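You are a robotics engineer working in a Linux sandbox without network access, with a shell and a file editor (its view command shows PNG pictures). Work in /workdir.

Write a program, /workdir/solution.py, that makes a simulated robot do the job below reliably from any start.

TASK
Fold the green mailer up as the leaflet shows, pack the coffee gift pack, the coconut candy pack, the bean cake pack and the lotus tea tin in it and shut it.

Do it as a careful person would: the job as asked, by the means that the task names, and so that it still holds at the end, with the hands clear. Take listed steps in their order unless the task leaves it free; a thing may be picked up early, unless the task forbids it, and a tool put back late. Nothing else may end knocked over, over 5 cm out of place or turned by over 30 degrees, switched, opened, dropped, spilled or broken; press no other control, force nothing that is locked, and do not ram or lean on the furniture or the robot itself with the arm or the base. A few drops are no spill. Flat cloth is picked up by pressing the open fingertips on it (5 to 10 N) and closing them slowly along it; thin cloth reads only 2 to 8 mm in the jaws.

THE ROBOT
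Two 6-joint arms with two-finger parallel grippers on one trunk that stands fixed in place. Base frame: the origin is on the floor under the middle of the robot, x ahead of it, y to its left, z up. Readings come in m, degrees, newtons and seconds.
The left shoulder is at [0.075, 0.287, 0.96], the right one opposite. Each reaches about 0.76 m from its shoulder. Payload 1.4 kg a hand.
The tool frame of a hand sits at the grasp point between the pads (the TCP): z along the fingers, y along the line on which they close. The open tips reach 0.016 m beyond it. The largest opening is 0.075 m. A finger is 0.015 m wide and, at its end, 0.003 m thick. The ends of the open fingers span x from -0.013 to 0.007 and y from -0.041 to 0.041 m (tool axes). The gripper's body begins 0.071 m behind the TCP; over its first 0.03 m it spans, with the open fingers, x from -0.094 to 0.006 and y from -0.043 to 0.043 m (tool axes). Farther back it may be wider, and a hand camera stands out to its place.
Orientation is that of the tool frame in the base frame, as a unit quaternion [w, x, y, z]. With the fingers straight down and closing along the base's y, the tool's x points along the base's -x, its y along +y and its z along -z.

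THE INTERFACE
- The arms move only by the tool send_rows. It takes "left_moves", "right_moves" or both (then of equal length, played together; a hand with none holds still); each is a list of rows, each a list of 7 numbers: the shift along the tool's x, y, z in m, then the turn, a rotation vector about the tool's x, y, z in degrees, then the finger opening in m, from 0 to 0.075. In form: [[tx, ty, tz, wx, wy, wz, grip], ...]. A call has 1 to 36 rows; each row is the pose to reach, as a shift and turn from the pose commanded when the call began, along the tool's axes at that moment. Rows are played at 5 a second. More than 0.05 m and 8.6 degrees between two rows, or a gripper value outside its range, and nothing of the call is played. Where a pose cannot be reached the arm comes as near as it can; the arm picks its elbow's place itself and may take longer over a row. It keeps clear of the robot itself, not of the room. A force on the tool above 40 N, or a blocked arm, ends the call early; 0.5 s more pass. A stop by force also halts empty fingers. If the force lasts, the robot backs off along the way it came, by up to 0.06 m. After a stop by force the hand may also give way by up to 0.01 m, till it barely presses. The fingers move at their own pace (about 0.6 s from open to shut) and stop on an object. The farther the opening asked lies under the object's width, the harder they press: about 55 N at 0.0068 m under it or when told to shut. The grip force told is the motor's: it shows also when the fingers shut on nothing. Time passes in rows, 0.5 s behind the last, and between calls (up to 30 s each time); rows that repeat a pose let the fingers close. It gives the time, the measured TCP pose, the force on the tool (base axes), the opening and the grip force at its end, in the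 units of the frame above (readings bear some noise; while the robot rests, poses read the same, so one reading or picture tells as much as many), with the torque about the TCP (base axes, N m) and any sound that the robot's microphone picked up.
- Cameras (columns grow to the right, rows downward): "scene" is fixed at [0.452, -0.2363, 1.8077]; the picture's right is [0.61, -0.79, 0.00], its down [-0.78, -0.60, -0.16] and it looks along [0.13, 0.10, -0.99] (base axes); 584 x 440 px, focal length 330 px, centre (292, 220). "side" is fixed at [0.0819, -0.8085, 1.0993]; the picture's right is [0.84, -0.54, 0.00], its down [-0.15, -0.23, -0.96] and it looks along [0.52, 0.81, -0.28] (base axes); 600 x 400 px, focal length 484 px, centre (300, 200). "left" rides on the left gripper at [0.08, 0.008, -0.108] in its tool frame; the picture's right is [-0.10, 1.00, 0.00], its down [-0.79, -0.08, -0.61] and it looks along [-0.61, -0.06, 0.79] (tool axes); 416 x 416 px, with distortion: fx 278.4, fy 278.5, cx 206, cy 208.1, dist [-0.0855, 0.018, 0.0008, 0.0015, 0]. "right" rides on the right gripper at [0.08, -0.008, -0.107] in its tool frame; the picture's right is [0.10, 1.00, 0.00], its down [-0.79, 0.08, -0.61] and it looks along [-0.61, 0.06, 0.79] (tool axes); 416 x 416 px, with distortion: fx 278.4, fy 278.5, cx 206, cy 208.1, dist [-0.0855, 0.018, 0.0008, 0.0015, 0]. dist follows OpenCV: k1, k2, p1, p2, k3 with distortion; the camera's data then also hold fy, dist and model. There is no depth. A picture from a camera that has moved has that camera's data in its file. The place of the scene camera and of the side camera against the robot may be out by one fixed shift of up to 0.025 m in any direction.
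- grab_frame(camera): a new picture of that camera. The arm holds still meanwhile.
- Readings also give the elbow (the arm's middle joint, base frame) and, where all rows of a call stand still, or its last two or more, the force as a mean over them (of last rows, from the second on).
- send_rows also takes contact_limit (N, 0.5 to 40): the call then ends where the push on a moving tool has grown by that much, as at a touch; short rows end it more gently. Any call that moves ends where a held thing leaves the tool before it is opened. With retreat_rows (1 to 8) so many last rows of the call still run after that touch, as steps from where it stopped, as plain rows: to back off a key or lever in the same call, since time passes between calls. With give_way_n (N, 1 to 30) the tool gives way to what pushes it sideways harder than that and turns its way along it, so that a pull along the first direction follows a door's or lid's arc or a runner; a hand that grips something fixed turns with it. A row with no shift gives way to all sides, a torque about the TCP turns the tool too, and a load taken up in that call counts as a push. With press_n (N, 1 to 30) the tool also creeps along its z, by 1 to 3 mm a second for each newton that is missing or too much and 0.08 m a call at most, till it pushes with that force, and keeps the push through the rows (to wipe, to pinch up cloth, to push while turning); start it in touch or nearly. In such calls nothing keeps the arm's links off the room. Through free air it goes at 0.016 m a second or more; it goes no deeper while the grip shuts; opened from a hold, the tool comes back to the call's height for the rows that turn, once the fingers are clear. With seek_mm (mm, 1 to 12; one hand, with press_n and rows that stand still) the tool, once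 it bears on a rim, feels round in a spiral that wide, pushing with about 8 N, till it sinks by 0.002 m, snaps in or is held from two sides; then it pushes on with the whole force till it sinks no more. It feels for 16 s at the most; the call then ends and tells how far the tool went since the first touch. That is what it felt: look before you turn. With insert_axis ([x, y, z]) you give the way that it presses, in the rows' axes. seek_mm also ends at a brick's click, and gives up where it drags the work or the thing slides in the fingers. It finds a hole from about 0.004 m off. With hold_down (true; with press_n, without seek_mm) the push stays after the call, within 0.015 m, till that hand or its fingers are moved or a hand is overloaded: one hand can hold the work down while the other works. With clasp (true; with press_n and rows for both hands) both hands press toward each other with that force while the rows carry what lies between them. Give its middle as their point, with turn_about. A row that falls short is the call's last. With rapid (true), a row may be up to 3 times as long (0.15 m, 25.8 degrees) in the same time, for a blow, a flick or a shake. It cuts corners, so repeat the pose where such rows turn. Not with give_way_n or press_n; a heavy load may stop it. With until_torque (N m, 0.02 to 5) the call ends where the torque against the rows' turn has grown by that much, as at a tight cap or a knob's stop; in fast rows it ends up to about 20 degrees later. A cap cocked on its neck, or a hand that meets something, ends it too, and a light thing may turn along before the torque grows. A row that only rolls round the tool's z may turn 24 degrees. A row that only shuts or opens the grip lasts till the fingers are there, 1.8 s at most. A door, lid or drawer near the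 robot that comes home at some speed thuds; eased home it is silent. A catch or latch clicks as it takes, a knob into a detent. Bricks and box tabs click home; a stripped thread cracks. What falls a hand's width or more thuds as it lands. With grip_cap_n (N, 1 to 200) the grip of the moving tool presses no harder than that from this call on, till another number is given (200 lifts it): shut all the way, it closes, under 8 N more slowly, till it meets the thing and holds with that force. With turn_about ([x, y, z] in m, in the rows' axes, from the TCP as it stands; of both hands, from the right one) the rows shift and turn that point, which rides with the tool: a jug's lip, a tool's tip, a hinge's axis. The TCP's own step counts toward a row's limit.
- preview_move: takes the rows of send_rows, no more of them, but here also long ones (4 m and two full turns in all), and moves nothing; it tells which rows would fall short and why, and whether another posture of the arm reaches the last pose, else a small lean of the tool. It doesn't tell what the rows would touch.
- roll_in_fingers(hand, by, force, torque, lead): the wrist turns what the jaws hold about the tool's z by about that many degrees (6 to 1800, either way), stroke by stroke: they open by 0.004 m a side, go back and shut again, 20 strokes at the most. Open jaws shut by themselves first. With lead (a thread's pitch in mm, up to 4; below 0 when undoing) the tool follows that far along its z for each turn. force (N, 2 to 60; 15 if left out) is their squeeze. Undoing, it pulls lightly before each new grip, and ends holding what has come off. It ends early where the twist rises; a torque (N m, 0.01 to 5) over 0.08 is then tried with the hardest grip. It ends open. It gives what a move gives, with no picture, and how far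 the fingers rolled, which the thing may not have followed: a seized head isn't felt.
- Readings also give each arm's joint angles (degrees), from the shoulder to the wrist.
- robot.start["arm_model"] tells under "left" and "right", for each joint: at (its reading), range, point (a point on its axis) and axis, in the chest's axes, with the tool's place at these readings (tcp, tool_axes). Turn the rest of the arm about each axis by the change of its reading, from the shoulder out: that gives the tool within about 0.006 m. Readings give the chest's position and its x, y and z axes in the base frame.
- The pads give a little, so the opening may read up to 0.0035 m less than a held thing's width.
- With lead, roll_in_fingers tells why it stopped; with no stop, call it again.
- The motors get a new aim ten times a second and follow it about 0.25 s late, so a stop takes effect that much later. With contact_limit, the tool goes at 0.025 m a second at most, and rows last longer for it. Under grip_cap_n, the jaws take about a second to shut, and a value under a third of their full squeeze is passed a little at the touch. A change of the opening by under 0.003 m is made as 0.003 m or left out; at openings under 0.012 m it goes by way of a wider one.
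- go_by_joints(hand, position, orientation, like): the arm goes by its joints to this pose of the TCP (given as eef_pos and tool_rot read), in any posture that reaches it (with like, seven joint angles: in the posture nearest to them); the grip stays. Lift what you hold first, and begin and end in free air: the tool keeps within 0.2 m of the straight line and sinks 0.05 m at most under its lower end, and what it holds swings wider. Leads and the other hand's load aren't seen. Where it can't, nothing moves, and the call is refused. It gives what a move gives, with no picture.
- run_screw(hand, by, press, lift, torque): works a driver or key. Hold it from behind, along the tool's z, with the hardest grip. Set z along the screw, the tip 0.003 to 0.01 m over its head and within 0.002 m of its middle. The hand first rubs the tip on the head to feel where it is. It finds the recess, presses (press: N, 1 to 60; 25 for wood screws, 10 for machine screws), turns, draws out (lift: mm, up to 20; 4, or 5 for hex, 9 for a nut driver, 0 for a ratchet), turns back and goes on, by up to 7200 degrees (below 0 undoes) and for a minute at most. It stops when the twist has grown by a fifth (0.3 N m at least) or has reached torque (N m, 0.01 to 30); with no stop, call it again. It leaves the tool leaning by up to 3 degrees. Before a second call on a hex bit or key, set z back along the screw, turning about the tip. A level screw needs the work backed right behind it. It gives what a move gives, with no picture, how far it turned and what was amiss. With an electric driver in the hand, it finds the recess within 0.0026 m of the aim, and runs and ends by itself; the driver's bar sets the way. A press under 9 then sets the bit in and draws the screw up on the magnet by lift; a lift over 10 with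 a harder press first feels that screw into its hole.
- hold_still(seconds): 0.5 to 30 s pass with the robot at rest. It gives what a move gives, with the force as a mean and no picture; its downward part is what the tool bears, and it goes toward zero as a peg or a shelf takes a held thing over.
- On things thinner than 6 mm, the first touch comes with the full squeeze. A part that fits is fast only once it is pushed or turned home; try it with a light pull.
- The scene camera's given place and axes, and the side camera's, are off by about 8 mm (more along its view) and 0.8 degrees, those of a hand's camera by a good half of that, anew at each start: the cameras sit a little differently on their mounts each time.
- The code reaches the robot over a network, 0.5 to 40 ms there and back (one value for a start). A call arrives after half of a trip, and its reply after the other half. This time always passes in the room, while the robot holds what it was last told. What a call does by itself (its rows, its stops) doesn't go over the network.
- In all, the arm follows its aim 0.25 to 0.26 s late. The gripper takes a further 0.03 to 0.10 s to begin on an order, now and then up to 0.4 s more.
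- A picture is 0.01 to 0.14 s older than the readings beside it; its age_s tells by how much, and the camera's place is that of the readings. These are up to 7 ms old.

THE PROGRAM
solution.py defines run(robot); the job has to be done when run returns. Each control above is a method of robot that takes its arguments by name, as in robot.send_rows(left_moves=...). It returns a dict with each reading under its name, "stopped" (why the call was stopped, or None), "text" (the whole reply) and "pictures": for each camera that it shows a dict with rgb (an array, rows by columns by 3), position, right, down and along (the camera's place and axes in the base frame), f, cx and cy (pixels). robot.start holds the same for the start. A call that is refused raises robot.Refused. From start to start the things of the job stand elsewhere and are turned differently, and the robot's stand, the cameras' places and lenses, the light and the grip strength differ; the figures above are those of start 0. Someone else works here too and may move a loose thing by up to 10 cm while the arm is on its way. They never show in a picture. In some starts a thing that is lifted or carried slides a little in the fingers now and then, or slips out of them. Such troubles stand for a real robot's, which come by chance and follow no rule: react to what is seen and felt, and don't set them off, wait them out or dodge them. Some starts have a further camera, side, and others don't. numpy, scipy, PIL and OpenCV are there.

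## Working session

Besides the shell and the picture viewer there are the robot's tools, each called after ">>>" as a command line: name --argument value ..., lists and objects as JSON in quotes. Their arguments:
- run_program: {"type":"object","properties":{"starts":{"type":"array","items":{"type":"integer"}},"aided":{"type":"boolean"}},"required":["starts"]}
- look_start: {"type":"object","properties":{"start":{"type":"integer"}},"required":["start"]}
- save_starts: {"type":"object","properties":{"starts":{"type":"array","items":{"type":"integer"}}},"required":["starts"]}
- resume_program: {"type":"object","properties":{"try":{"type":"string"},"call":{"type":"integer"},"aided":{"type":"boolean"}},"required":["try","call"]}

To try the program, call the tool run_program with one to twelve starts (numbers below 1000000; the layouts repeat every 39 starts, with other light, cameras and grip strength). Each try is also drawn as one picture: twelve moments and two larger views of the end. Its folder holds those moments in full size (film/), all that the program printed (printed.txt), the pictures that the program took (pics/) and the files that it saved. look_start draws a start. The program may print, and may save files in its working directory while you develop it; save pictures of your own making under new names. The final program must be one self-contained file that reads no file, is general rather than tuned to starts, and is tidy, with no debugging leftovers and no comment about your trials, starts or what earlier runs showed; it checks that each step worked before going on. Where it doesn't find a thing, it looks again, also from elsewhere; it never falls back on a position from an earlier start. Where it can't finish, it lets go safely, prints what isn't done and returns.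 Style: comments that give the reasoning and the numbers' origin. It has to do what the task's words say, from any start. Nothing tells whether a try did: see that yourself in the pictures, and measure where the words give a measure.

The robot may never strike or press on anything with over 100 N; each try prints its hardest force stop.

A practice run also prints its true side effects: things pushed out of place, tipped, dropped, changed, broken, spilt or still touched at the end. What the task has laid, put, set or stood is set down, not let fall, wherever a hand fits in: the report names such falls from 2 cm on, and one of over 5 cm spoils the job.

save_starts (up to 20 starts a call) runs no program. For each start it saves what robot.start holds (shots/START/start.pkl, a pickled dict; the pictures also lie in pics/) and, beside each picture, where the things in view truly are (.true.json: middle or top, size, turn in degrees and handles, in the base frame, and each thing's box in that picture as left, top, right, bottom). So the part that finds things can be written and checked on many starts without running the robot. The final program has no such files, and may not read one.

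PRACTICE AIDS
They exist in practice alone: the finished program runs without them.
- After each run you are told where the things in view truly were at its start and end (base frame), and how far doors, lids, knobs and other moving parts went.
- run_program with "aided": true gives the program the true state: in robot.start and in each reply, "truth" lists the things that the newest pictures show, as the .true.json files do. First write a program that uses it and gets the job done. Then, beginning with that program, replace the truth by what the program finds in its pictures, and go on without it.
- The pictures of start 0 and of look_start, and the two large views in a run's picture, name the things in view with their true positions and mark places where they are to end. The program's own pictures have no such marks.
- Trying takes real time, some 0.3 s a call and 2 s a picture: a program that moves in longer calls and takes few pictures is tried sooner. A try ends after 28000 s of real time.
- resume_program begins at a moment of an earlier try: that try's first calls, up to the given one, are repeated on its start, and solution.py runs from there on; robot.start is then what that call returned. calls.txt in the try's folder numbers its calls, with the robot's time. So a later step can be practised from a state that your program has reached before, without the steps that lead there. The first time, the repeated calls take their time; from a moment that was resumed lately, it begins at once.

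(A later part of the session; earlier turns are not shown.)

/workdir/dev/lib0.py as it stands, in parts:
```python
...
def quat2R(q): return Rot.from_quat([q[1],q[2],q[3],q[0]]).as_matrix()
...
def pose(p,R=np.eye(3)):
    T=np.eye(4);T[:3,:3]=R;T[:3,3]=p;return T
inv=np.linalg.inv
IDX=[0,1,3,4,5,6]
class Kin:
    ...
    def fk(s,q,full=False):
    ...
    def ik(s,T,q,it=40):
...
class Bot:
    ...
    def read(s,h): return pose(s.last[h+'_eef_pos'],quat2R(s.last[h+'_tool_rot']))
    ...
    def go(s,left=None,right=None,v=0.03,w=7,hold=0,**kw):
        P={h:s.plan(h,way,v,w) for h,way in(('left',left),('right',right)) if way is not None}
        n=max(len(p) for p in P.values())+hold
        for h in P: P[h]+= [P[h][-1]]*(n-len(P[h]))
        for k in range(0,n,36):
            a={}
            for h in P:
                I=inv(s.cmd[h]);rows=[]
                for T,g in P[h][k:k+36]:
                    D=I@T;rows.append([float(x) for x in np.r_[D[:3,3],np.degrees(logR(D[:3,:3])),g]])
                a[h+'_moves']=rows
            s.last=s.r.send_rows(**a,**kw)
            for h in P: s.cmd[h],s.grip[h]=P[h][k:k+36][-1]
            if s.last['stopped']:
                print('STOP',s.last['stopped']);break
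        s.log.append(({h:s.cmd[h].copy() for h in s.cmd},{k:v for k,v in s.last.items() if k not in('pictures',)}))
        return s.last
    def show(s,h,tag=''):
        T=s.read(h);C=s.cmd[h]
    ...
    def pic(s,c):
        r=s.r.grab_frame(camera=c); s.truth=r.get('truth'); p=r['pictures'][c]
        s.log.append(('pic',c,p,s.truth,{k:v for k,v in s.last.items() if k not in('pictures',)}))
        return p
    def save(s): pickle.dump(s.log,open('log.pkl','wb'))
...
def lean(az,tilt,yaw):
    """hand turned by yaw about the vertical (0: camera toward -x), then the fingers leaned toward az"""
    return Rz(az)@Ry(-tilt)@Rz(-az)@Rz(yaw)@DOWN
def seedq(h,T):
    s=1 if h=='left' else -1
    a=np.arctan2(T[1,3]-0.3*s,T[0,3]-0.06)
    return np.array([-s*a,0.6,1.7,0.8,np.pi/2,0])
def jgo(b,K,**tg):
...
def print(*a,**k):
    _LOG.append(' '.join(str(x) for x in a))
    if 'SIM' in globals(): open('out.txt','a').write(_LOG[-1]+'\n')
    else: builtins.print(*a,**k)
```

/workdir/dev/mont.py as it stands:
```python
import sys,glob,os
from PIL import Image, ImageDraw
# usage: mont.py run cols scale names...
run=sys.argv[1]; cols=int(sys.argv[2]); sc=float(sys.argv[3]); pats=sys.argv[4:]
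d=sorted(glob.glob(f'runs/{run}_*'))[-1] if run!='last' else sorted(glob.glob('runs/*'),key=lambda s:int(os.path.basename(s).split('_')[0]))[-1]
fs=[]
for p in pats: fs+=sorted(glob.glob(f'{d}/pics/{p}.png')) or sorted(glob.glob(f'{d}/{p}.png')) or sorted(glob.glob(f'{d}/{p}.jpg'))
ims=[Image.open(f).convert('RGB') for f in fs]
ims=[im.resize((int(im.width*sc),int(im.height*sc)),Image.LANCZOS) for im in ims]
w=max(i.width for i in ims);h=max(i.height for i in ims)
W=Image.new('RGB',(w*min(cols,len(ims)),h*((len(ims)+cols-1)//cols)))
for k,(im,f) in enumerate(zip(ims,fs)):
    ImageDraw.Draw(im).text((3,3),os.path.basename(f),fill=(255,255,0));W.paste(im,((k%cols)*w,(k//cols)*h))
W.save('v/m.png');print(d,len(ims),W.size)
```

View /workdir/v/m.png

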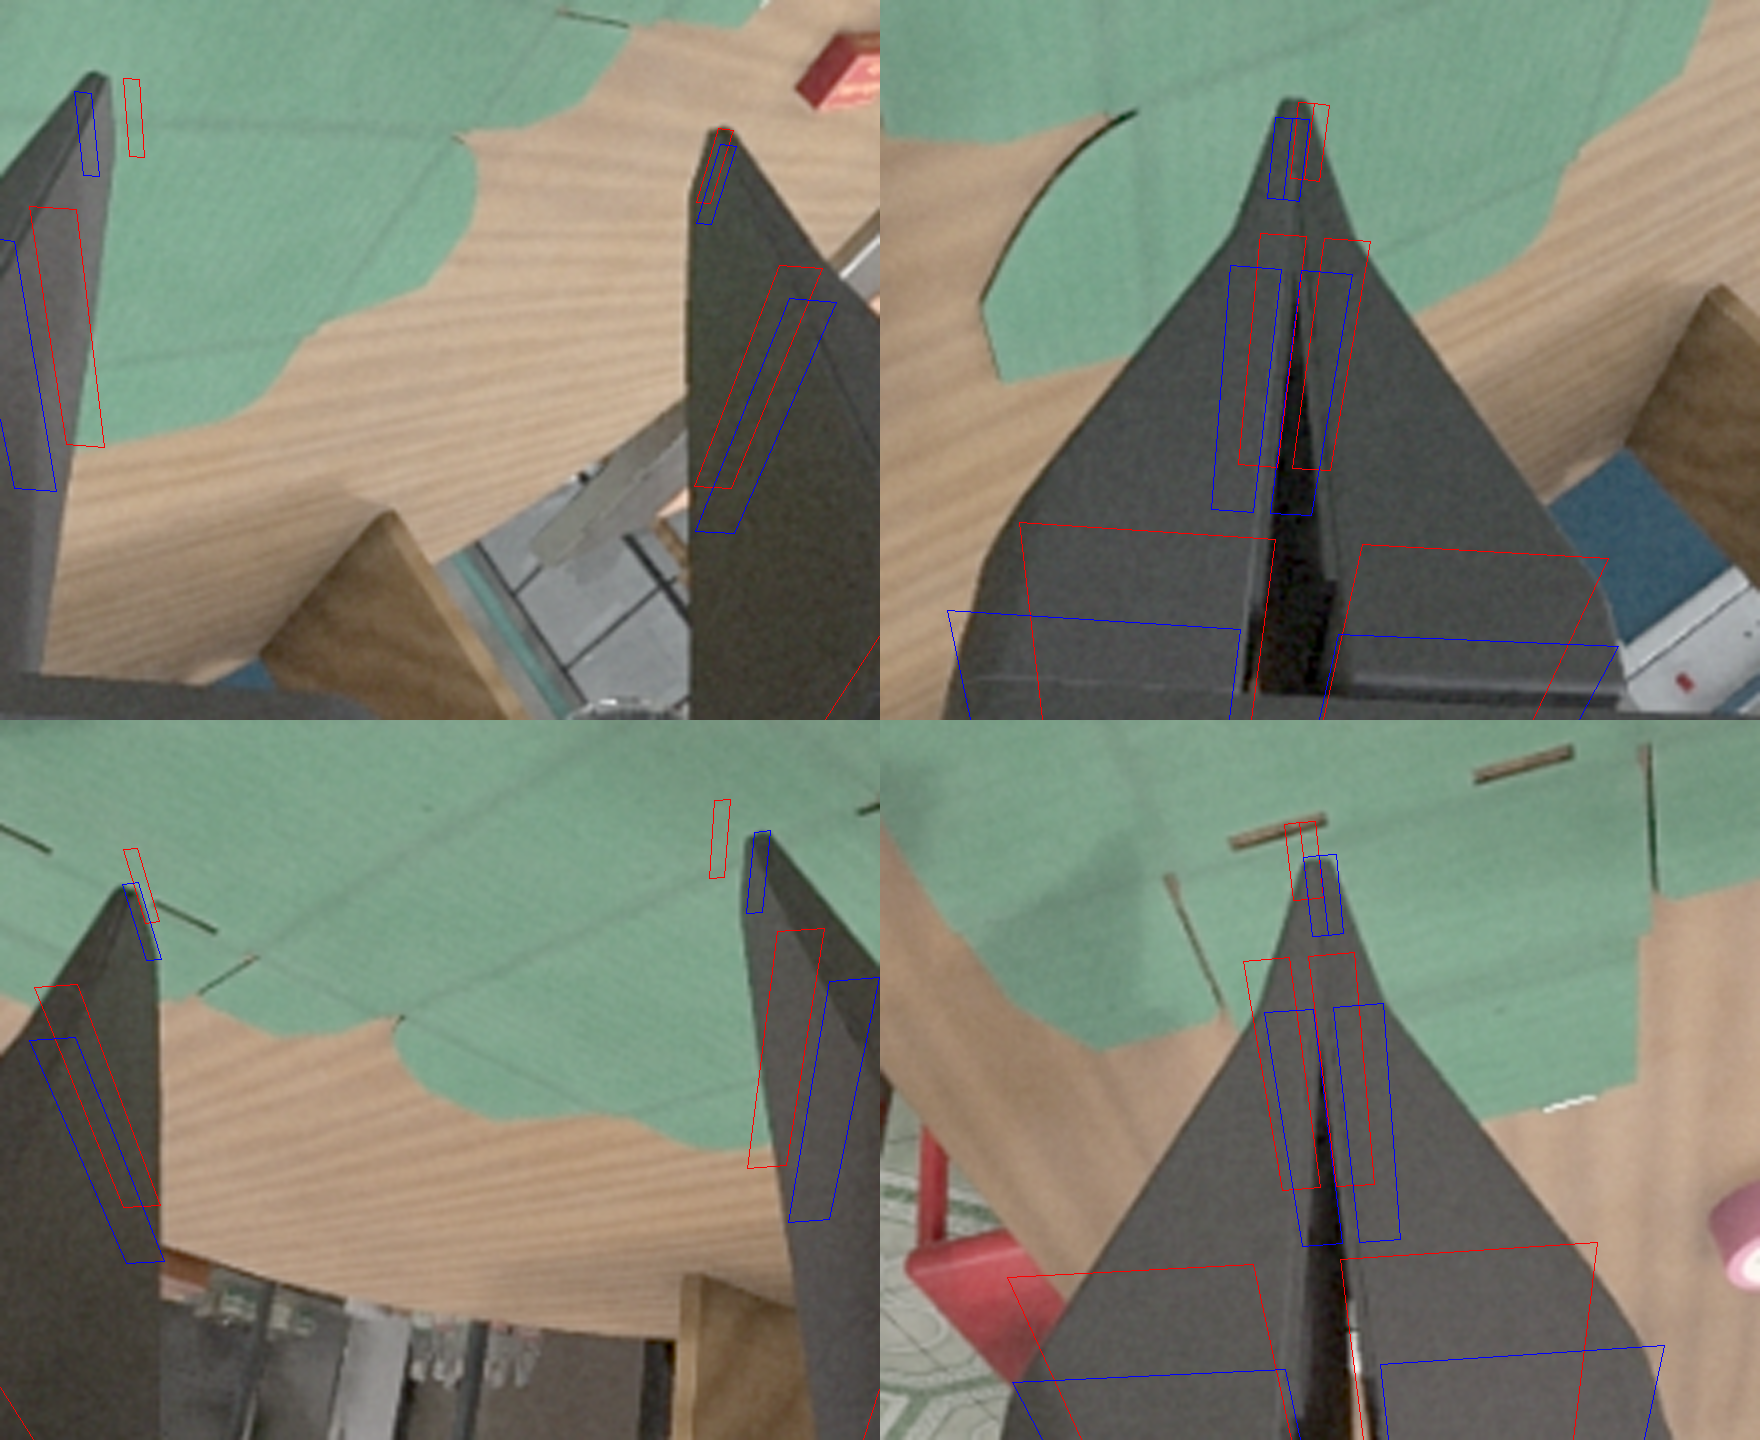

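```bash
cd /workdir
cat >> dev/lib0.py <<'E'
class Cal:
    def __init__(s,b,K,off): s.b=b;s.K=K;s.off={h:np.radians(off[h]) for h in off}
    def cmd(s,h,T,q=None):
        q,e=s.K[h].ik(T,seedq(h,T) if q is None else q,60)
        if e>1e-3: print('UNREACH',h,T[:3,3],np.degrees(q).round(),e)
        return s.K[h].fk(q-s.off[h])
    def true(s,h):
        T=s.b.read(h);q,_=s.K[h].ik(T,s.b.q(h));return s.K[h].fk(q+s.off[h])
def angles(b):
    o=[]
    for t in b.last['truth']:
        if 'now' in t and abs(t['now'])>0.5: o.append('%s=%.0f'%(''.join(w[0] for w in t['name'].split()[2:]),t['now']))
        if t['name']=='green mailer': o.append('box %s %s t%s'%(t['centre'],t['yaw'],t['tilt']))
    return ' '.join(o)
E
cat > dev/e5.py <<'E'
SIM=1
def run(robot):
    b=Bot(robot); B=pose([0.378,-0.0563,0.72]); K={h:Kin(robot.start['arm_model'][h]) for h in('left','right')}
    c=Cal(b,K,{'right':[-0.33,0.95,-1.91,3.5,1.57,-1.],'left':[-0.52,-0.81,2.09,-1.57,-0.73,2.31]})
    TIP=np.array([0,0,0.016])
    def P(h,x,y,z,R): return c.cmd(h,B@pose(np.array([x,y,z])*1e-3-R@TIP,R))
    def rep(h,tag=''):
        T=inv(B)@c.true(h);print(tag,h,'tip',(1e3*(T[:3,3]+T[:3,:3]@TIP)).round(1),'lag',(1e3*(b.read(h)-b.cmd[h])[:3,3]).round(1),'F',b.last[h+'_contact_force'],angles(b),[ (k,v) for k,v in b.last.items() if 'sound' in k or 'reach' in k])
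    RL=lean(-45,30,-45);RR=lean(0,55,90)
    jgo(b,K,left=(P('left',10,60,40,RL),0),right=(P('right',-125,-40,30,RR),0))
    rep('left');rep('right');b.pic('right');b.pic('side')
    for z in (10,5,0,-5,-10): b.go(left=[P('left',10,60,z,RL)],hold=1);rep('left',z)
    for z in (10,5,2,0,-2,-4): b.go(right=[P('right',-125,-40,z,RR)],hold=1);rep('right',z)
    b.pic('right')
    for x in (-120,-116,-112,-108,-104): b.go(right=[P('right',x,-40,-3,RR)],hold=1);rep('right',x)
    b.pic('right');b.pic('side')
    for z in (0,3,6,10,15,20): b.go(right=[P('right',-104,-40,z,RR)],hold=1);rep('right',z)
    b.pic('right');b.pic('side')
    def arc(a,r=45): return P('right',-56.5-r*np.cos(np.radians(a)),-40,r*np.sin(np.radians(a)),RR)
    for a in (40,60,90,110,130):
        b.go(right=[arc(t) for t in range(30,a+1,10)],hold=1);rep('right',('arc',a))
        b.go(right=[arc(t) for t in range(a,19,-10)],hold=1);rep('right',('back',a))
    b.pic('right');b.pic('side')
    for i in range(3): b.last=robot.hold_still(seconds=10);rep('right','wait')
    b.save()
E
cat dev/lib0.py dev/e5.py > solution.py
```

```text
(no output)
```

>>> run_program --starts '[6]' --aided true

```text
start 6: the program ran to its end; ended at 77 s after 45 calls; force stops 0; side effects: gift box is still touched; picture: runs/008_start6/film.png
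truly, at the start (base frame, m): green mailer middle [0.378, -0.056, 0.721], turned -90.0 degrees; coffee gift pack middle [0.311, 0.261, 0.731], turned -79.0 degrees; green mailer inside top [0.382, -0.056, 0.723], turned -90.0 degrees; coconut candy pack middle [0.326, -0.363, 0.729], turned -97.0 degrees; bean cake pack middle [0.433, 0.291, 0.729], turned -81.0 degrees; lotus tea tin middle [0.473, -0.378, 0.73], turned 17.0 degrees; green mailer right outer wall middle [0.378, -0.189, 0.721], turned to -0.0 degrees (shut 90.0, open 0.0); green mailer left front ear middle [0.293, 0.068, 0.721], turned to -0.0 degrees (shut 90.0, open 0.0); green mailer right wall top middle [0.378, -0.221, 0.721], turned to 0.0 degrees (shut 90.0, open 0.0); green mailer left outer wall middle [0.378, 0.076, 0.721], turned to -0.0 degrees (shut 90.0, open 0.0); green mailer right front ear middle [0.294, -0.181, 0.721], turned to -0.0 degrees (shut 90.0, open 0.0); green mailer left wall top middle [0.378, 0.109, 0.721], turned to 0.0 degrees (shut 90.0, open 0.0); green mailer right inner wall middle [0.378, -0.253, 0.721], turned to 0.0 degrees (shut 90.0, open 0.0); green mailer left inner wall middle [0.377, 0.14, 0.721], turned to 0.0 degrees (shut 90.0, open 0.0); green mailer right back ear middle [0.462, -0.181, 0.721], turned to 0.0 degrees (shut 90.0, open 0.0); green mailer front wall middle [0.293, -0.056, 0.721], turned to 0.0 degrees (shut 90.0, open 0.0)
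truly, at the end (base frame, m): green mailer middle [0.382, -0.06, 0.721], turned -90.0 degrees; coffee gift pack middle [0.311, 0.261, 0.731], turned -79.0 degrees; green mailer inside top [0.386, -0.06, 0.723], turned -90.0 degrees; coconut candy pack middle [0.326, -0.363, 0.729], turned -97.0 degrees; bean cake pack middle [0.433, 0.291, 0.729], turned -81.0 degrees; lotus tea tin middle [0.473, -0.378, 0.73], turned 17.0 degrees; green mailer left outer wall middle [0.382, 0.072, 0.721], turned to 0.0 degrees (shut 90.0, open 0.0); green mailer left back ear middle [0.466, 0.065, 0.721], turned to 0.0 degrees (shut 90.0, open 0.0); green mailer left wall top middle [0.382, 0.105, 0.721], turned to -0.0 degrees (shut 90.0, open 0.0); green mailer back wall middle [0.468, -0.06, 0.721], turned to 0.0 degrees (shut 90.0, open 0.0); green mailer left front ear middle [0.298, 0.064, 0.722], turned to 0.0 degrees (shut 90.0, open 0.0); green mailer front wall middle [0.297, -0.06, 0.722], turned to 0.0 degrees (shut 90.0, open 0.0); green mailer right front ear middle [0.298, -0.185, 0.722], turned to -0.0 degrees (shut 90.0, open 0.0); green mailer right outer wall middle [0.382, -0.193, 0.721], turned to 0.0 degrees (shut 90.0, open 0.0); green mailer right wall top middle [0.382, -0.225, 0.721], turned to -0.0 degrees (shut 90.0, open 0.0); green mailer left inner wall middle [0.382, 0.136, 0.721], turned to -0.0 degrees (shut 90.0, open 0.0)
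truly, parts that move: green mailer right outer wall turns from 90 (shut) to 0 (open) degrees: -0 at the start, -0 to -0 on the way, 0 at the end; green mailer left front ear turns from 90 (shut) to 0 (open) degrees: -0 at the start, -0 to -0 on the way, 0 at the end; green mailer right wall top turns from 90 (shut) to 0 (open) degrees: 0 at the start, 0 to 0 on the way, -0 at the end; green mailer left outer wall turns from 90 (shut) to 0 (open) degrees: -0 at the start, -0 to -0 on the way, 0 at the end; green mailer right front ear turns from 90 (shut) to 0 (open) degrees: -0 at the start, -0 to -0 on the way, -0 at the end; green mailer left wall top turns from 90 (shut) to 0 (open) degrees: 0 at the start, 0 to 0 on the way, -0 at the end; green mailer right inner wall turns from 90 (shut) to 0 (open) degrees: 0 at the start, 0 to 0 on the way, -0 at the end; green mailer left inner wall turns from 90 (shut) to 0 (open) degrees: 0 at the start, 0 to 0 on the way, -0 at the end
```

```bash
cd /workdir; cat runs/008*/out.txt | cut -c1-200; python3 dev/mont.py last 4 0.9 '0[0-9][1-9]_right' '0[1-9]0_right' '0[0-9][1-9]_side' '0[1-9]0_side'
```

```text
SHORT right hand out of reach, approached as far as the arm can row 6 (row 6: the arm would meet the other arm; short by 0.014 m and 4.0 degrees)
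 left tip [-1.1 77.2 80.7] lag [0. 0. 0.] F [1.5, -1.3, 0.2] box [0.378, -0.056, 0.721] -90.0 t0 [('right hand out of reach, approached as far as the arm can', 'row 6 (row 6: the arm would meet the ot
 right tip [-28.6 -98.2 135.4] lag [0. 0. 0.] F [0.1, -0.1, -0.2] box [0.378, -0.056, 0.721] -90.0 t0 [('right hand out of reach, approached as far as the arm can', 'row 6 (row 6: the arm would meet t
10 left tip [ 9.4 60.8 10.9] lag [-0.6  0.8  0.9] F [-0.1, -0.5, 0.1] box [0.378, -0.056, 0.721] -90.0 t0 []
5 left tip [ 8.1 60.7  5.4] lag [-1.8  0.7  0.5] F [-0.4, 0.1, 0.8] box [0.378, -0.056, 0.721] -90.0 t0 []
0 left tip [ 9.1 59.6  5.1] lag [-0.9 -0.3  5.2] F [-1.5, 0.8, 3.6] box [0.378, -0.057, 0.721] -90.0 t0 []
-5 left tip [ 9.9 58.8  5. ] lag [-0.1 -1.1 10.1] F [-1.4, 2.5, 5.3] box [0.379, -0.057, 0.721] -90.0 t0 []
-10 left tip [13.  55.8  4.7] lag [ 2.7 -4.  14.8] F [-1.5, 1.8, 6.0] box [0.381, -0.059, 0.721] -90.0 t0 []
10 right tip [-58.2 -83.3  92.4] lag [ 76.  -34.5  84.9] F [1.6, 0.7, 0.1] box [0.381, -0.059, 0.721] -90.0 t0 [('right hand out of reach, approached as far as the arm can', 'row 4 (row 4: the arm wou
5 right tip [-58.1 -83.2  92.3] lag [ 76.1 -34.5  89.7] F [0.2, 0.2, 0.3] box [0.381, -0.059, 0.721] -90.0 t0 [('right hand out of reach, approached as far as the arm can', 'row 1 (row 1: the arm woul
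2 right tip [-58.1 -83.2  92.3] lag [ 76.1 -34.5  92.6] F [0.1, 0.5, -0.2] box [0.381, -0.059, 0.721] -90.0 t0 [('right hand out of reach, approached as far as the arm can', 'row 1 (row 1: the arm wou
0 right tip [-58.1 -83.2  92.3] lag [ 76.1 -34.5  94.5] F [0.1, 0.0, -0.2] box [0.381, -0.059, 0.721] -90.0 t0 []
-2 right tip [-58.1 -83.2  92.3] lag [ 76.1 -34.6  96.5] F [-1.0, -0.2, -0.7] box [0.381, -0.059, 0.721] -90.0 t0 []
-4 right tip [-58.1 -83.2  92.3] lag [ 76.1 -34.6  98.4] F [0.2, 1.1, -0.2] box [0.381, -0.059, 0.721] -90.0 t0 []
-120 right tip [-55.6 -85.7  90.6] lag [ 73.5 -37.3  95.6] F [0.2, 0.1, 0.3] box [0.381, -0.059, 0.721] -90.0 t0 []
-116 right tip [-51.5 -88.1  90. ] lag [ 73.6 -39.8  94.9] F [0.5, 0.5, -0.4] box [0.381, -0.059, 0.721] -90.0 t0 []
-112 right tip [-49.1 -89.4  89.3] lag [ 71.9 -41.1  94. ] F [0.6, 0.0, -0.4] box [0.381, -0.059, 0.721] -90.0 t0 []
-108 right tip [-45.9 -92.4  86.9] lag [ 71.2 -44.2  91.5] F [-0.3, 0.3, 0.7] box [0.381, -0.059, 0.721] -90.0 t0 []
-104 right tip [-43.8 -94.8  84.6] lag [ 69.2 -46.7  89. ] F [0.1, 0.4, -1.3] box [0.381, -0.059, 0.721] -90.0 t0 []
0 right tip [-42.8 -96.7  84.8] lag [ 70.3 -48.5  86.3] F [0.4, 0.9, -0.9] box [0.381, -0.059, 0.721] -90.0 t0 []
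3 right tip [-42.6 -97.8  87.2] lag [ 70.5 -49.6  85.8] F [-0.2, 0.1, -0.5] box [0.381, -0.059, 0.721] -90.0 t0 []
6 right tip [-41.9 -99.1  88.9] lag [ 71.4 -50.8  84.5] F [-0.9, 0.8, -0.1] box [0.381, -0.059, 0.721] -90.0 t0 []
10 right tip [ -41.3 -101.5   92. ] lag [ 72.  -53.2  83.7] F [0.1, 0.3, -0.5] box [0.381, -0.059, 0.721] -90.0 t0 []
15 right tip [ -41.  -104.7   96.1] lag [ 72.5 -56.2  82.7] F [0.0, 0.0, 0.3] box [0.381, -0.059, 0.721] -90.0 t0 []
20 right tip [ -39.5 -106.8  100.3] lag [ 74.1 -58.3  82.1] F [-0.3, 0.3, 0.0] box [0.381, -0.059, 0.721] -90.0 t0 []
('arc', 40) right tip [ -30.  -119.3  101.7] lag [ 71.  -70.9  74.5] F [0.1, -0.6, 0.0] box [0.381, -0.06, 0.721] -90.0 t0 []
('back', 40) right tip [ -35.4 -107.3   97.5] lag [ 73.  -59.   83.8] F [-0.5, 0.3, 0.1] box [0.381, -0.06, 0.721] -90.0 t0 []
('arc', 60) right tip [ -20.2 -130.2  104.4] lag [ 69.  -81.9  67. ] F [-0.4, -0.6, 0.4] box [0.381, -0.06, 0.721] -90.0 t0 []
('back', 60) right tip [ -35.  -106.9   98.4] lag [ 73.3 -58.6  84.7] F [-0.6, 0.8, 0.4] box [0.381, -0.06, 0.721] -90.0 t0 []
('arc', 90) right tip [  -1.2 -145.1  101.2] lag [ 65.8 -97.3  57.6] F [-0.8, 0.2, 0.0] box [0.381, -0.06, 0.721] -90.0 t0 []
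('back', 90) right tip [ -36.3 -105.9   96.7] lag [ 71.9 -57.6  83. ] F [0.0, -1.1, -0.4] box [0.381, -0.06, 0.721] -90.0 t0 []
('arc', 110) right tip [   6.1 -152.5   91. ] lag [  57.7 -104.9   49.8] F [-0.4, 0.7, 0.1] box [0.382, -0.06, 0.721] -90.0 t0 []
('back', 110) right tip [ -35.2 -106.2   98. ] lag [ 73.  -57.9  84.3] F [0.4, -1.6, 1.2] box [0.382, -0.06, 0.721] -90.0 t0 []
('arc', 130) right tip [  13.7 -158.4   76.7] lag [  51.7 -111.1   42.9] F [-0.4, 0.2, 0.0] box [0.382, -0.06, 0.721] -90.0 t0 []
('back', 130) right tip [ -34.6 -105.7   98.3] lag [ 73.6 -57.5  84.6] F [-0.2, 0.8, 0.7] box [0.382, -0.06, 0.721] -90.0 t0 []
wait right tip [ -35.  -105.8   98. ] lag [ 73.2 -57.6  84.3] F [0.0, -0.5, 0.2] box [0.382, -0.06, 0.721] -90.0 t0 []
wait right tip [ -35.5 -105.5   97.7] lag [ 72.7 -57.3  84. ] F [-0.2, -0.3, -0.9] box [0.382, -0.06, 0.721] -90.0 t0 []
wait right tip [ -35.7 -105.6   97.5] lag [ 72.5 -57.4  83.8] F [0.3, 0.1, 1.1] box [0.382, -0.06, 0.721] -90.0 t0 []
runs/008_start6 9 (2160, 1122)
```

```bash
cd /workdir; python3 -c "
import pickle
L=pickle.load(open('runs/008_start6/log.pkl','rb'))
for e in [e for e in L if e[0]!='pic'][:9]:
    print([v for k,v in e[1].items() if 'reach' in k], e[1]['right_joint angles'], e[1]['left_joint angles'])
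"; python3 dev/mont.py last 2 1.0 '00[1-9]_side' 'film/08*' 
```

```text
['row 6 (row 6: the arm would meet the other arm; short by 0.014 m and 4.0 degrees)'] [32.2, 22.4, 0.0, 103.6, 50.1, 100.4, 12.3] [40.2, 32.0, 0.0, 101.5, 26.3, 89.4, 9.0]
[] [32.2, 22.4, 0.0, 103.7, 50.1, 100.4, 12.3] [42.2, 39.7, 0.0, 111.9, -1.3, 89.0, -5.2]
[] [32.2, 22.4, 0.0, 103.7, 50.1, 100.4, 12.3] [42.3, 40.6, 0.0, 111.8, -1.9, 89.0, -5.2]
[] [32.2, 22.4, 0.0, 103.7, 50.1, 100.4, 12.3] [42.3, 40.7, 0.0, 111.9, -2.4, 89.1, -5.2]
[] [32.2, 22.4, 0.0, 103.7, 50.1, 100.4, 12.3] [42.4, 40.8, 0.0, 111.9, -2.7, 89.1, -5.2]
[] [32.2, 22.4, 0.0, 103.7, 50.1, 100.4, 12.3] [42.3, 41.2, 0.0, 111.7, -3.9, 89.1, -5.2]
['row 4 (row 4: the arm would meet the other arm; short by 0.004 m and 2.0 degrees)'] [46.3, 19.5, 0.0, 122.1, 29.7, 113.8, 5.0] [42.3, 41.2, 0.0, 111.7, -3.9, 89.1, -5.2]
['row 1 (row 1: the arm would meet the other arm; short by 0.004 m and 0.0 degrees)'] [46.3, 19.5, 0.0, 122.1, 29.6, 113.7, 4.9] [42.3, 41.2, 0.0, 111.7, -3.9, 89.1, -5.2]
['row 1 (row 1: the arm would meet the other arm; short by 0.003 m and 0.0 degrees)'] [46.3, 19.5, 0.0, 122.1, 29.6, 113.7, 4.9] [42.3, 41.2, 0.0, 111.7, -3.9, 89.1, -5.2]
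runs/008_start6 2 (1280, 400)
```

View /workdir/v/m.png

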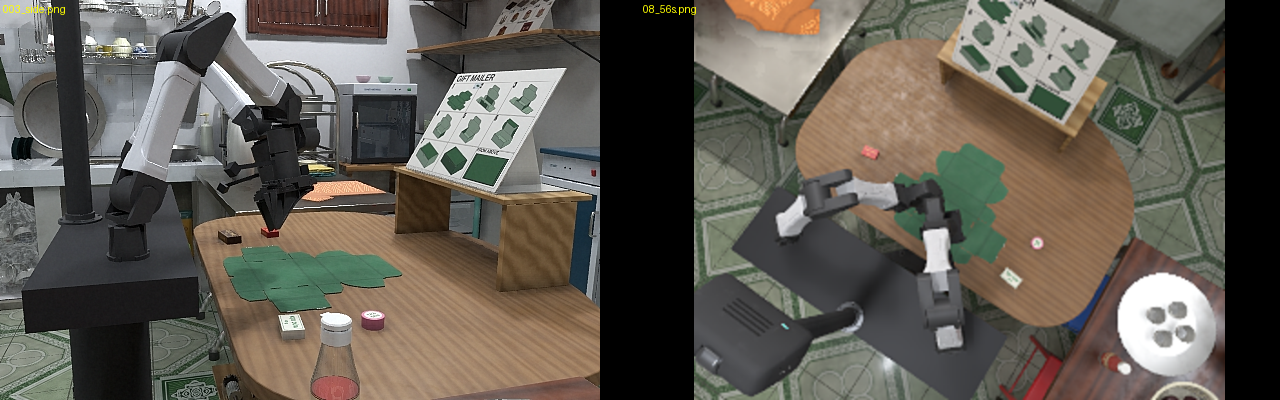

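```bash
cd /workdir; python3 - <<'E'
s=open('dev/lib0.py').read()
s=s.replace("""            if s.last['stopped']:
                print('STOP',s.last['stopped']);break
""","""            if s.last['stopped']:
                print('STOP',s.last['stopped']);break
            if any('reach' in k for k in s.last):
                print(s.last['text']); s.save(); raise SystemExit
""")
open('dev/lib0.py','w').write(s)
E
cat > dev/e5.py <<'E'
SIM=1
def run(robot):
  try: run2(robot)
  except SystemExit: pass
def run2(robot):
    b=Bot(robot); B=pose([0.378,-0.0563,0.72]); K={h:Kin(robot.start['arm_model'][h]) for h in('left','right')}
    c=Cal(b,K,{'right':[-0.33,0.95,-1.91,3.5,1.57,-1.],'left':[-0.52,-0.81,2.09,-1.57,-0.73,2.31]})
    TIP=np.array([0,0,0.016]);t0=time.time()
    def P(h,x,y,z,R): return c.cmd(h,B@pose(np.array([x,y,z])*1e-3-R@TIP,R))
    def rep(h,tag=''):
        T=inv(B)@c.true(h);print(tag,h[0],'%.0f/%.0f'%(b.last['clock'],time.time()-t0),'tip',(1e3*(T[:3,3]+T[:3,:3]@TIP)).round(1),'lag',(1e3*(b.read(h)-b.cmd[h])[:3,3]).round(1),'F',b.last[h+'_contact_force'],angles(b),*[ (k,v) for k,v in b.last.items() if 'sound' in k or 'reach' in k])
    RL=lean(-90,35,0);RR=lean(90,55,0)
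    jgo(b,K,left=(P('left',0,50,30,RL),0),right=(P('right',0,-235,30,RR),0))
    b.go(left=[P('left',0,50,3,RL)],right=[P('right',0,-235,5,RR)],hold=1);rep('left');rep('right')
    b.go(left=[P('left',0,50,-20,RL)],right=[P('right',0,-235,-3,RR)],hold=1);rep('left');rep('right')
    b.pic('right')
    for y in (-225,-218,-211): b.go(right=[P('right',0,y,-3,RR)],hold=1);rep('right',y)
    b.pic('right')
    for z in (2,7,12,20,30): b.go(right=[P('right',0,-211,z,RR)],hold=1);rep('right',z)
    b.pic('right');b.pic('side')
    b.save()
E
cat dev/lib0.py dev/e5.py > solution.py
```

```text
(no output)
```

>>> run_program --starts '[6]' --aided true

```text
start 6: the program ran to its end; ended at 13 s after 15 calls; force stops 0; side effects: gift box is still touched; picture: runs/009_start6/film.png
truly, at the start (base frame, m): green mailer middle [0.378, -0.056, 0.721], turned -90.0 degrees; coffee gift pack middle [0.311, 0.261, 0.731], turned -79.0 degrees; green mailer inside top [0.382, -0.056, 0.723], turned -90.0 degrees; coconut candy pack middle [0.326, -0.363, 0.729], turned -97.0 degrees; bean cake pack middle [0.433, 0.291, 0.729], turned -81.0 degrees; lotus tea tin middle [0.473, -0.378, 0.73], turned 17.0 degrees; green mailer right outer wall middle [0.378, -0.189, 0.721], turned to -0.0 degrees (shut 90.0, open 0.0); green mailer left front ear middle [0.293, 0.068, 0.721], turned to -0.0 degrees (shut 90.0, open 0.0); green mailer right wall top middle [0.378, -0.221, 0.721], turned to 0.0 degrees (shut 90.0, open 0.0); green mailer left outer wall middle [0.378, 0.076, 0.721], turned to -0.0 degrees (shut 90.0, open 0.0); green mailer right front ear middle [0.294, -0.181, 0.721], turned to -0.0 degrees (shut 90.0, open 0.0); green mailer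 left wall top middle [0.378, 0.109, 0.721], turned to 0.0 degrees (shut 90.0, open 0.0); green mailer right inner wall middle [0.378, -0.253, 0.721], turned to 0.0 degrees (shut 90.0, open 0.0); green mailer left inner wall middle [0.377, 0.14, 0.721], turned to 0.0 degrees (shut 90.0, open 0.0); green mailer right back ear middle [0.462, -0.181, 0.721], turned to 0.0 degrees (shut 90.0, open 0.0); green mailer front wall middle [0.293, -0.056, 0.721], turned to 0.0 degrees (shut 90.0, open 0.0)
truly, at the end (base frame, m): green mailer middle [0.381, -0.063, 0.721], turned -90.0 degrees; coffee gift pack middle [0.311, 0.261, 0.731], turned -79.0 degrees; green mailer inside top [0.385, -0.063, 0.723], turned -90.0 degrees; coconut candy pack middle [0.326, -0.363, 0.729], turned -97.0 degrees; bean cake pack middle [0.433, 0.291, 0.729], turned -81.0 degrees; lotus tea tin middle [0.475, -0.357, 0.73], turned 16.0 degrees; green mailer right inner wall middle [0.38, -0.26, 0.722], turned to 0.1 degrees (shut 90.0, open 0.0); green mailer right wall top middle [0.38, -0.228, 0.721], turned to -0.1 degrees (shut 90.0, open 0.0); green mailer left outer wall middle [0.381, 0.069, 0.721], turned to 0.0 degrees (shut 90.0, open 0.0); green mailer right outer wall middle [0.38, -0.196, 0.721], turned to 0.0 degrees (shut 90.0, open 0.0); green mailer left wall top middle [0.381, 0.102, 0.722], turned to -0.0 degrees (shut 90.0, open 0.0); green mailer left back ear middle [0.465, 0.061, 0.721], turned to 0.0 degrees (shut 90.0, open 0.0); green mailer back wall middle [0.466, -0.063, 0.721], turned to 0.0 degrees (shut 90.0, open 0.0); green mailer left front ear middle [0.297, 0.062, 0.722], turned to 0.0 degrees (shut 90.0, open 0.0); green mailer front wall middle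 [0.295, -0.063, 0.722], turned to 0.1 degrees (shut 90.0, open 0.0); green mailer right back ear middle [0.464, -0.188, 0.722], turned to 0.0 degrees (shut 90.0, open 0.0)
truly, parts that move: green mailer right outer wall turns from 90 (shut) to 0 (open) degrees: -0 at the start, -0 to -0 on the way, 0 at the end; green mailer left front ear turns from 90 (shut) to 0 (open) degrees: -0 at the start, -0 to -0 on the way, 0 at the end; green mailer right wall top turns from 90 (shut) to 0 (open) degrees: 0 at the start, -0.1 to 0 on the way, -0.1 at the end; green mailer left outer wall turns from 90 (shut) to 0 (open) degrees: -0 at the start, -0 to -0 on the way, 0 at the end; green mailer right front ear turns from 90 (shut) to 0 (open) degrees: -0 at the start, -0 to -0 on the way, -0 at the end; green mailer left wall top turns from 90 (shut) to 0 (open) degrees: 0 at the start, 0 to 0 on the way, -0 at the end; green mailer right inner wall turns from 90 (shut) to 0 (open) degrees: 0 at the start, 0 to 0.1 on the way, 0.1 at the end; green mailer left inner wall turns from 90 (shut) to 0 (open) degrees: 0 at the start, 0 to 0 on the way, 0 at the end
```

```bash
cd /workdir; cat runs/009*/out.txt | cut -c1-200; python3 dev/mont.py last 4 0.9 '0[0-9][1-9]_right' '0[1-9]0_right' '0[0-9][1-9]_side' '0[1-9]0_side'
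```

```text
 l 4/5 tip [-0.9 52.   3.5] lag [-0.9  1.9  0.7] F [-0.6, -0.3, 0.1] box [0.378, -0.056, 0.721] -90.0 t0
 r 4/5 tip [  -1.7 -235.7    5.4] lag [-1.5 -0.7  0.3] F [0.1, 1.0, 1.5] box [0.378, -0.056, 0.721] -90.0 t0
 l 5/8 tip [ 1.7 44.1  1.3] lag [ 1.8 -5.5 21.1] F [-1.5, 1.7, 5.5] box [0.38, -0.063, 0.721] -90.0 t0
 r 5/8 tip [   1.4 -235.7    4.5] lag [ 1.4 -0.7  7.4] F [0.0, 0.7, 2.2] box [0.38, -0.063, 0.721] -90.0 t0
-225 r 6/11 tip [   5.1 -228.7    4.1] lag [ 4.9 -3.8  7. ] F [-0.3, 0.0, 4.4] box [0.38, -0.063, 0.721] -90.0 t0
-218 r 7/14 tip [   6.1 -222.5    3.9] lag [ 5.8 -4.7  6.8] F [-0.1, -1.6, 5.5] box [0.38, -0.063, 0.721] -90.0 t0
-211 r 8/17 tip [   6.5 -214.7    3.8] lag [ 6.2 -3.8  6.7] F [-0.2, -1.9, 3.9] box [0.381, -0.063, 0.721] -90.0 t0
2 r 9/20 tip [   3.7 -211.8    4.7] lag [ 3.6 -1.   2.6] F [-0.1, -0.3, 1.7] box [0.381, -0.063, 0.721] -90.0 t0
7 r 10/22 tip [   2.  -211.1    5.5] lag [ 1.8 -0.3 -1.5] F [1.0, -0.8, 0.2] box [0.381, -0.063, 0.721] -90.0 t0
12 r 11/24 tip [   0.6 -210.1    9.8] lag [ 0.4  0.8 -2.2] F [1.1, -1.1, -0.3] box [0.381, -0.063, 0.721] -90.0 t0
20 r 12/26 tip [   1.3 -210.3   19.2] lag [ 1.2  0.6 -0.8] F [-0.5, -0.6, -0.4] box [0.381, -0.063, 0.721] -90.0 t0
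30 r 12/28 tip [   0.2 -210.5   28.3] lag [ 0.1  0.4 -1.7] F [0.5, -0.1, 0.0] box [0.381, -0.063, 0.721] -90.0 t0
runs/009_start6 4 (2160, 374)
```

View /workdir/v/m.png

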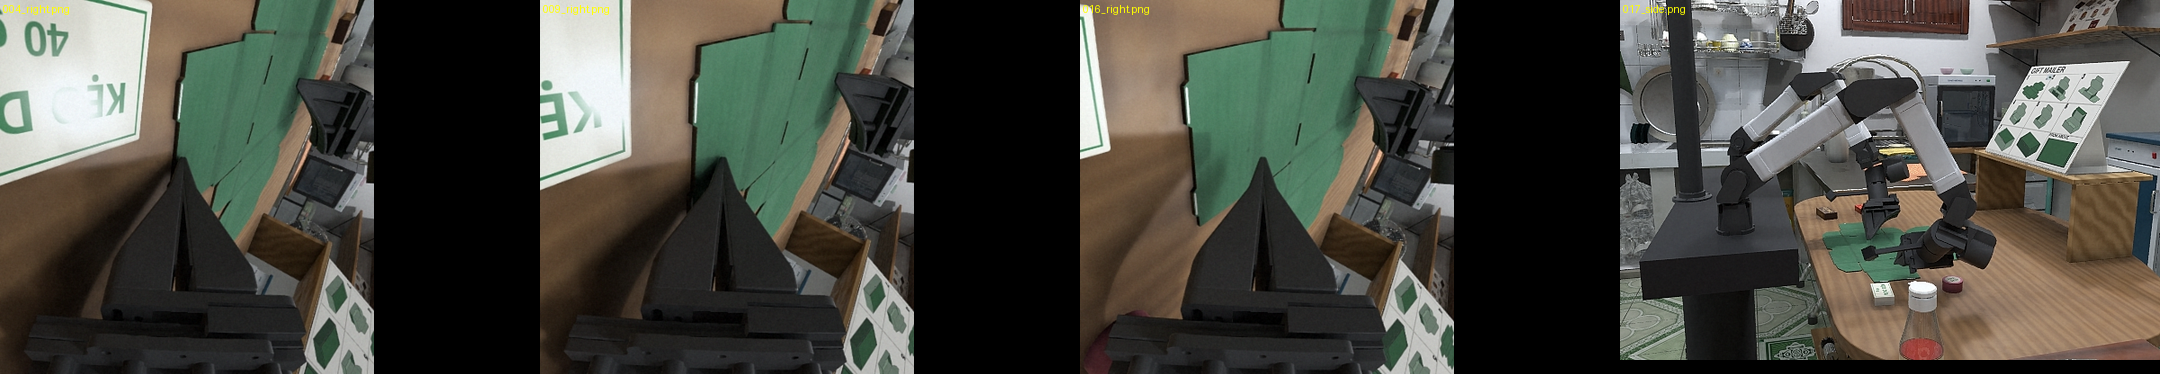

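```bash
cd /workdir; cat > dev/stiff.py <<'E'
exec(open('dev/lib0.py').read())
st=pickle.load(open('shots/6/start.pkl','rb'));K={h:Kin(st['arm_model'][h]) for h in('left','right')}
D=[]
for run,hs in(('008',['left']),('009',['left','right']),('005',['left','right'])):
  for e in pickle.load(open(f'runs/{run}_start6/log.pkl','rb')):
    if e[0]=='pic': continue
    for h in hs:
        r=e[1];q=np.radians(np.array(r[h+'_joint angles'])[IDX]);T=pose(r[h+'_eef_pos'],quat2R(r[h+'_tool_rot']))
        qc,_=K[h].ik(e[0][h],q);_,J,_=K[h].fk(q,True)
        W=np.r_[r.get(h+'_mean force',r[h+'_contact_force']),r[h+'_moment']]
        D.append(np.r_[qc-q,-J.T@W,run=='005'])
        if run=='009': print(h,np.degrees(qc-q).round(1),(-J.T@W).round(2))
D=np.array(D)
for j in range(6):
    m=D[:,12]==0
    print(j,'k',(D[m,j]@D[m,6+j])/(D[m,j]@D[m,j]),'corr',np.corrcoef(D[m,j],D[m,6+j])[0,1].round(2),'free: dq deg rms',np.degrees(D[~m,j].std()).round(2),'max',np.degrees(np.abs(D[~m,j]).max()).round(2),'tau rms',D[~m,6+j].std().round(2))
E
python3 dev/stiff.py
```

```text
left [-0.   0.5 -0.1 -0.4 -0.3  0.1] [-0.2  -0.14 -0.27 -0.15  0.07 -0.06]
right [-0.1  0.1  0.2 -0.6 -0.3  0.2] [-0.16 -0.06 -0.28 -0.17 -0.01  0.  ]
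left [ 0.1  0.3 -0.2 -0.6 -0.3  0.2] [-0.3  -0.06 -0.14 -0.09  0.08  0.01]
right [-0.  -0.1  0.2 -0.7 -0.3  0.3] [-0.31  0.56  0.18 -0.02  0.21  0.05]
left [ 0.2  2.5  0.  -1.5  2.3  0.1] [ 0.07  1.78  0.28 -0.26  0.54 -0.07]
right [-0.   0.9  0.4 -1.5  0.1  0.3] [-0.2   0.86  0.32 -0.    0.17  0.08]
left [ 0.2  2.5  0.  -1.4  2.3  0.1] [ 0.14  1.88  0.3  -0.3   0.55 -0.14]
right [ 0.6  0.6  0.9 -1.3  0.6  0.5] [ 0.12  1.61  0.56 -0.11  0.33  0.06]
left [ 0.2  2.5  0.  -1.4  2.3  0.1] [-0.12  2.01  0.45 -0.21  0.66 -0.14]
right [ 0.8  0.6  0.9 -1.   0.7  0.4] [ 0.65  2.15  0.95 -0.03  0.25  0.1 ]
left [ 0.2  2.5  0.  -1.4  2.3  0.1] [ 0.17  1.94  0.2  -0.39  0.63 -0.14]
right [ 0.6  0.7  0.9 -0.8  0.7  0.2] [ 0.74  1.49  0.65 -0.05  0.17  0.04]
left [ 0.2  2.4  0.  -1.4  2.3  0.1] [ 0.21  2.33  0.44 -0.3   0.67 -0.09]
right [ 0.3  0.1  0.5 -0.3  0.7  0.1] [0.12 0.72 0.33 0.06 0.08 0.11]
left [ 0.2  2.4  0.  -1.4  2.4  0.1] [ 0.48  1.96  0.25 -0.32  0.51 -0.07]
right [ 0.2 -0.5  0.3  0.2  0.7  0.1] [ 0.29  0.4   0.52  0.25 -0.02  0.06]
left [ 0.2  2.4  0.  -1.4  2.4  0.1] [ 0.04  2.06  0.29 -0.3   0.66 -0.08]
right [ 0.1 -0.5  0.   0.5  0.6 -0. ] [ 0.39  0.25  0.51  0.29 -0.02  0.07]
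left [ 0.2  2.4  0.  -1.4  2.4  0.1] [ 0.34  2.3   0.47 -0.26  0.61 -0.09]
right [ 0.1 -0.3  0.1  0.4  0.5 -0.1] [ 0.16 -0.19 -0.14 -0.02 -0.14  0.03]
left [ 0.2  2.4  0.  -1.4  2.4  0. ] [ 0.24  1.95  0.41 -0.24  0.53 -0.14]
right [ 0.1 -0.3 -0.   0.4  0.3 -0.1] [0.05 0.12 0.19 0.1  0.05 0.01]
0 k 10.314000516207868 corr 0.17 free: dq deg rms 0.19 max 0.44 tau rms 0.1
1 k 60.44109850072708 corr 0.78 free: dq deg rms 0.36 max 1.06 tau rms 0.12
2 k 5.707996161116399 corr 0.22 free: dq deg rms 0.37 max 1.61 tau rms 0.25
3 k -0.2060303433228629 corr -0.36 free: dq deg rms 0.25 max 0.84 tau rms 0.19
4 k 14.218653112756586 corr 0.9 free: dq deg rms 0.29 max 0.59 tau rms 0.04
5 k 0.04037568265766053 corr 0.01 free: dq deg rms 0.29 max 0.67 tau rms 0.03
```

```bash
cd /workdir; cat >> dev/lib0.py <<'E'
KP=np.array([80,80,80,10,10,10.])
TIP=np.array([0,0,0.016])
class Ex:
    def __init__(s,robot,B,off):
        s.b=Bot(robot);s.B=B;s.K={h:Kin(robot.start['arm_model'][h]) for h in('left','right')};s.c=Cal(s.b,s.K,off);s.t0=time.time()
    def P(s,h,p,R,F=(0,0,0),tip=TIP):
        T=s.B@pose(np.array(p)*1e-3-R@tip,R);K=s.K[h]
        q,e=K.ik(T,seedq(h,T),60)
        if e>1e-3: print('UNREACH',h,p,np.degrees(q).round(),e)
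        Fb=s.B[:3,:3]@np.array(F,float);_,J,_=K.fk(q,True)
        return K.fk(q-s.c.off[h]+J.T@np.r_[Fb,np.cross(T[:3,:3]@tip,Fb)]/KP)
    def tip(s,h,tip=TIP):
        T=inv(s.B)@s.c.true(h);return 1e3*(T[:3,3]+T[:3,:3]@tip)
    def rep(s,h,tag=''):
        b=s.b
        print(tag,h[0],'%.0f/%.0f'%(b.last['clock'],time.time()-s.t0),'tip',s.tip(h).round(1),'F',b.last.get(h+'_mean force',b.last[h+'_contact_force']),angles(b),*[(k,v) for k,v in b.last.items() if 'sound' in k or 'reach' in k or 'hear' in k])
OFF6={'right':[-0.33,0.95,-1.91,3.5,1.57,-1.],'left':[-0.52,-0.81,2.09,-1.57,-0.73,2.31]}
def run(robot):
    try: run2(robot)
    except SystemExit: pass
E
cat > dev/e5.py <<'E'
SIM=1
def run2(robot):
    x=Ex(robot,pose([0.378,-0.0563,0.72]),OFF6);b=x.b;P=x.P;rep=x.rep
    RL=lean(-70,25,-20);RR=lean(90,35,0)
    jgo(b,x.K,left=(P('left',(0,50,30),RL),0),right=(P('right',(0,-237,30),RR),0))
    b.go(left=[P('left',(0,50,4),RL)],right=[P('right',(0,-237,3),RR)],hold=1);rep('left');rep('right')
    b.go(left=[P('left',(0,50,4),RL,(0,0,-6))],right=[P('right',(0,-237,1),RR,(0,0,-2))],hold=1);rep('left');rep('right')
    b.go(left=[P('left',(0,50,4),RL,(0,0,-14))],right=[P('right',(0,-237,1),RR,(0,0,-4))],hold=1);rep('left');rep('right')
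    b.pic('right')
    b.go(right=[P('right',(0,-224,1),RR,(0,1,-2))],hold=1);rep('right')
    for f in (3,6): b.go(right=[P('right',(0,-223,1),RR,(0,f,-2))],hold=1);rep('right',f)
    b.pic('right')
    for z,f in ((1,0),(1,1),(3,1),(8,1),(15,1)): b.go(right=[P('right',(0,-223,z),RR,(0,5,f))],hold=1);rep('right',z)
    b.pic('right');b.pic('side')
    b.save()
E
cat dev/lib0.py dev/e5.py > solution.py
```

```text
(no output)
```

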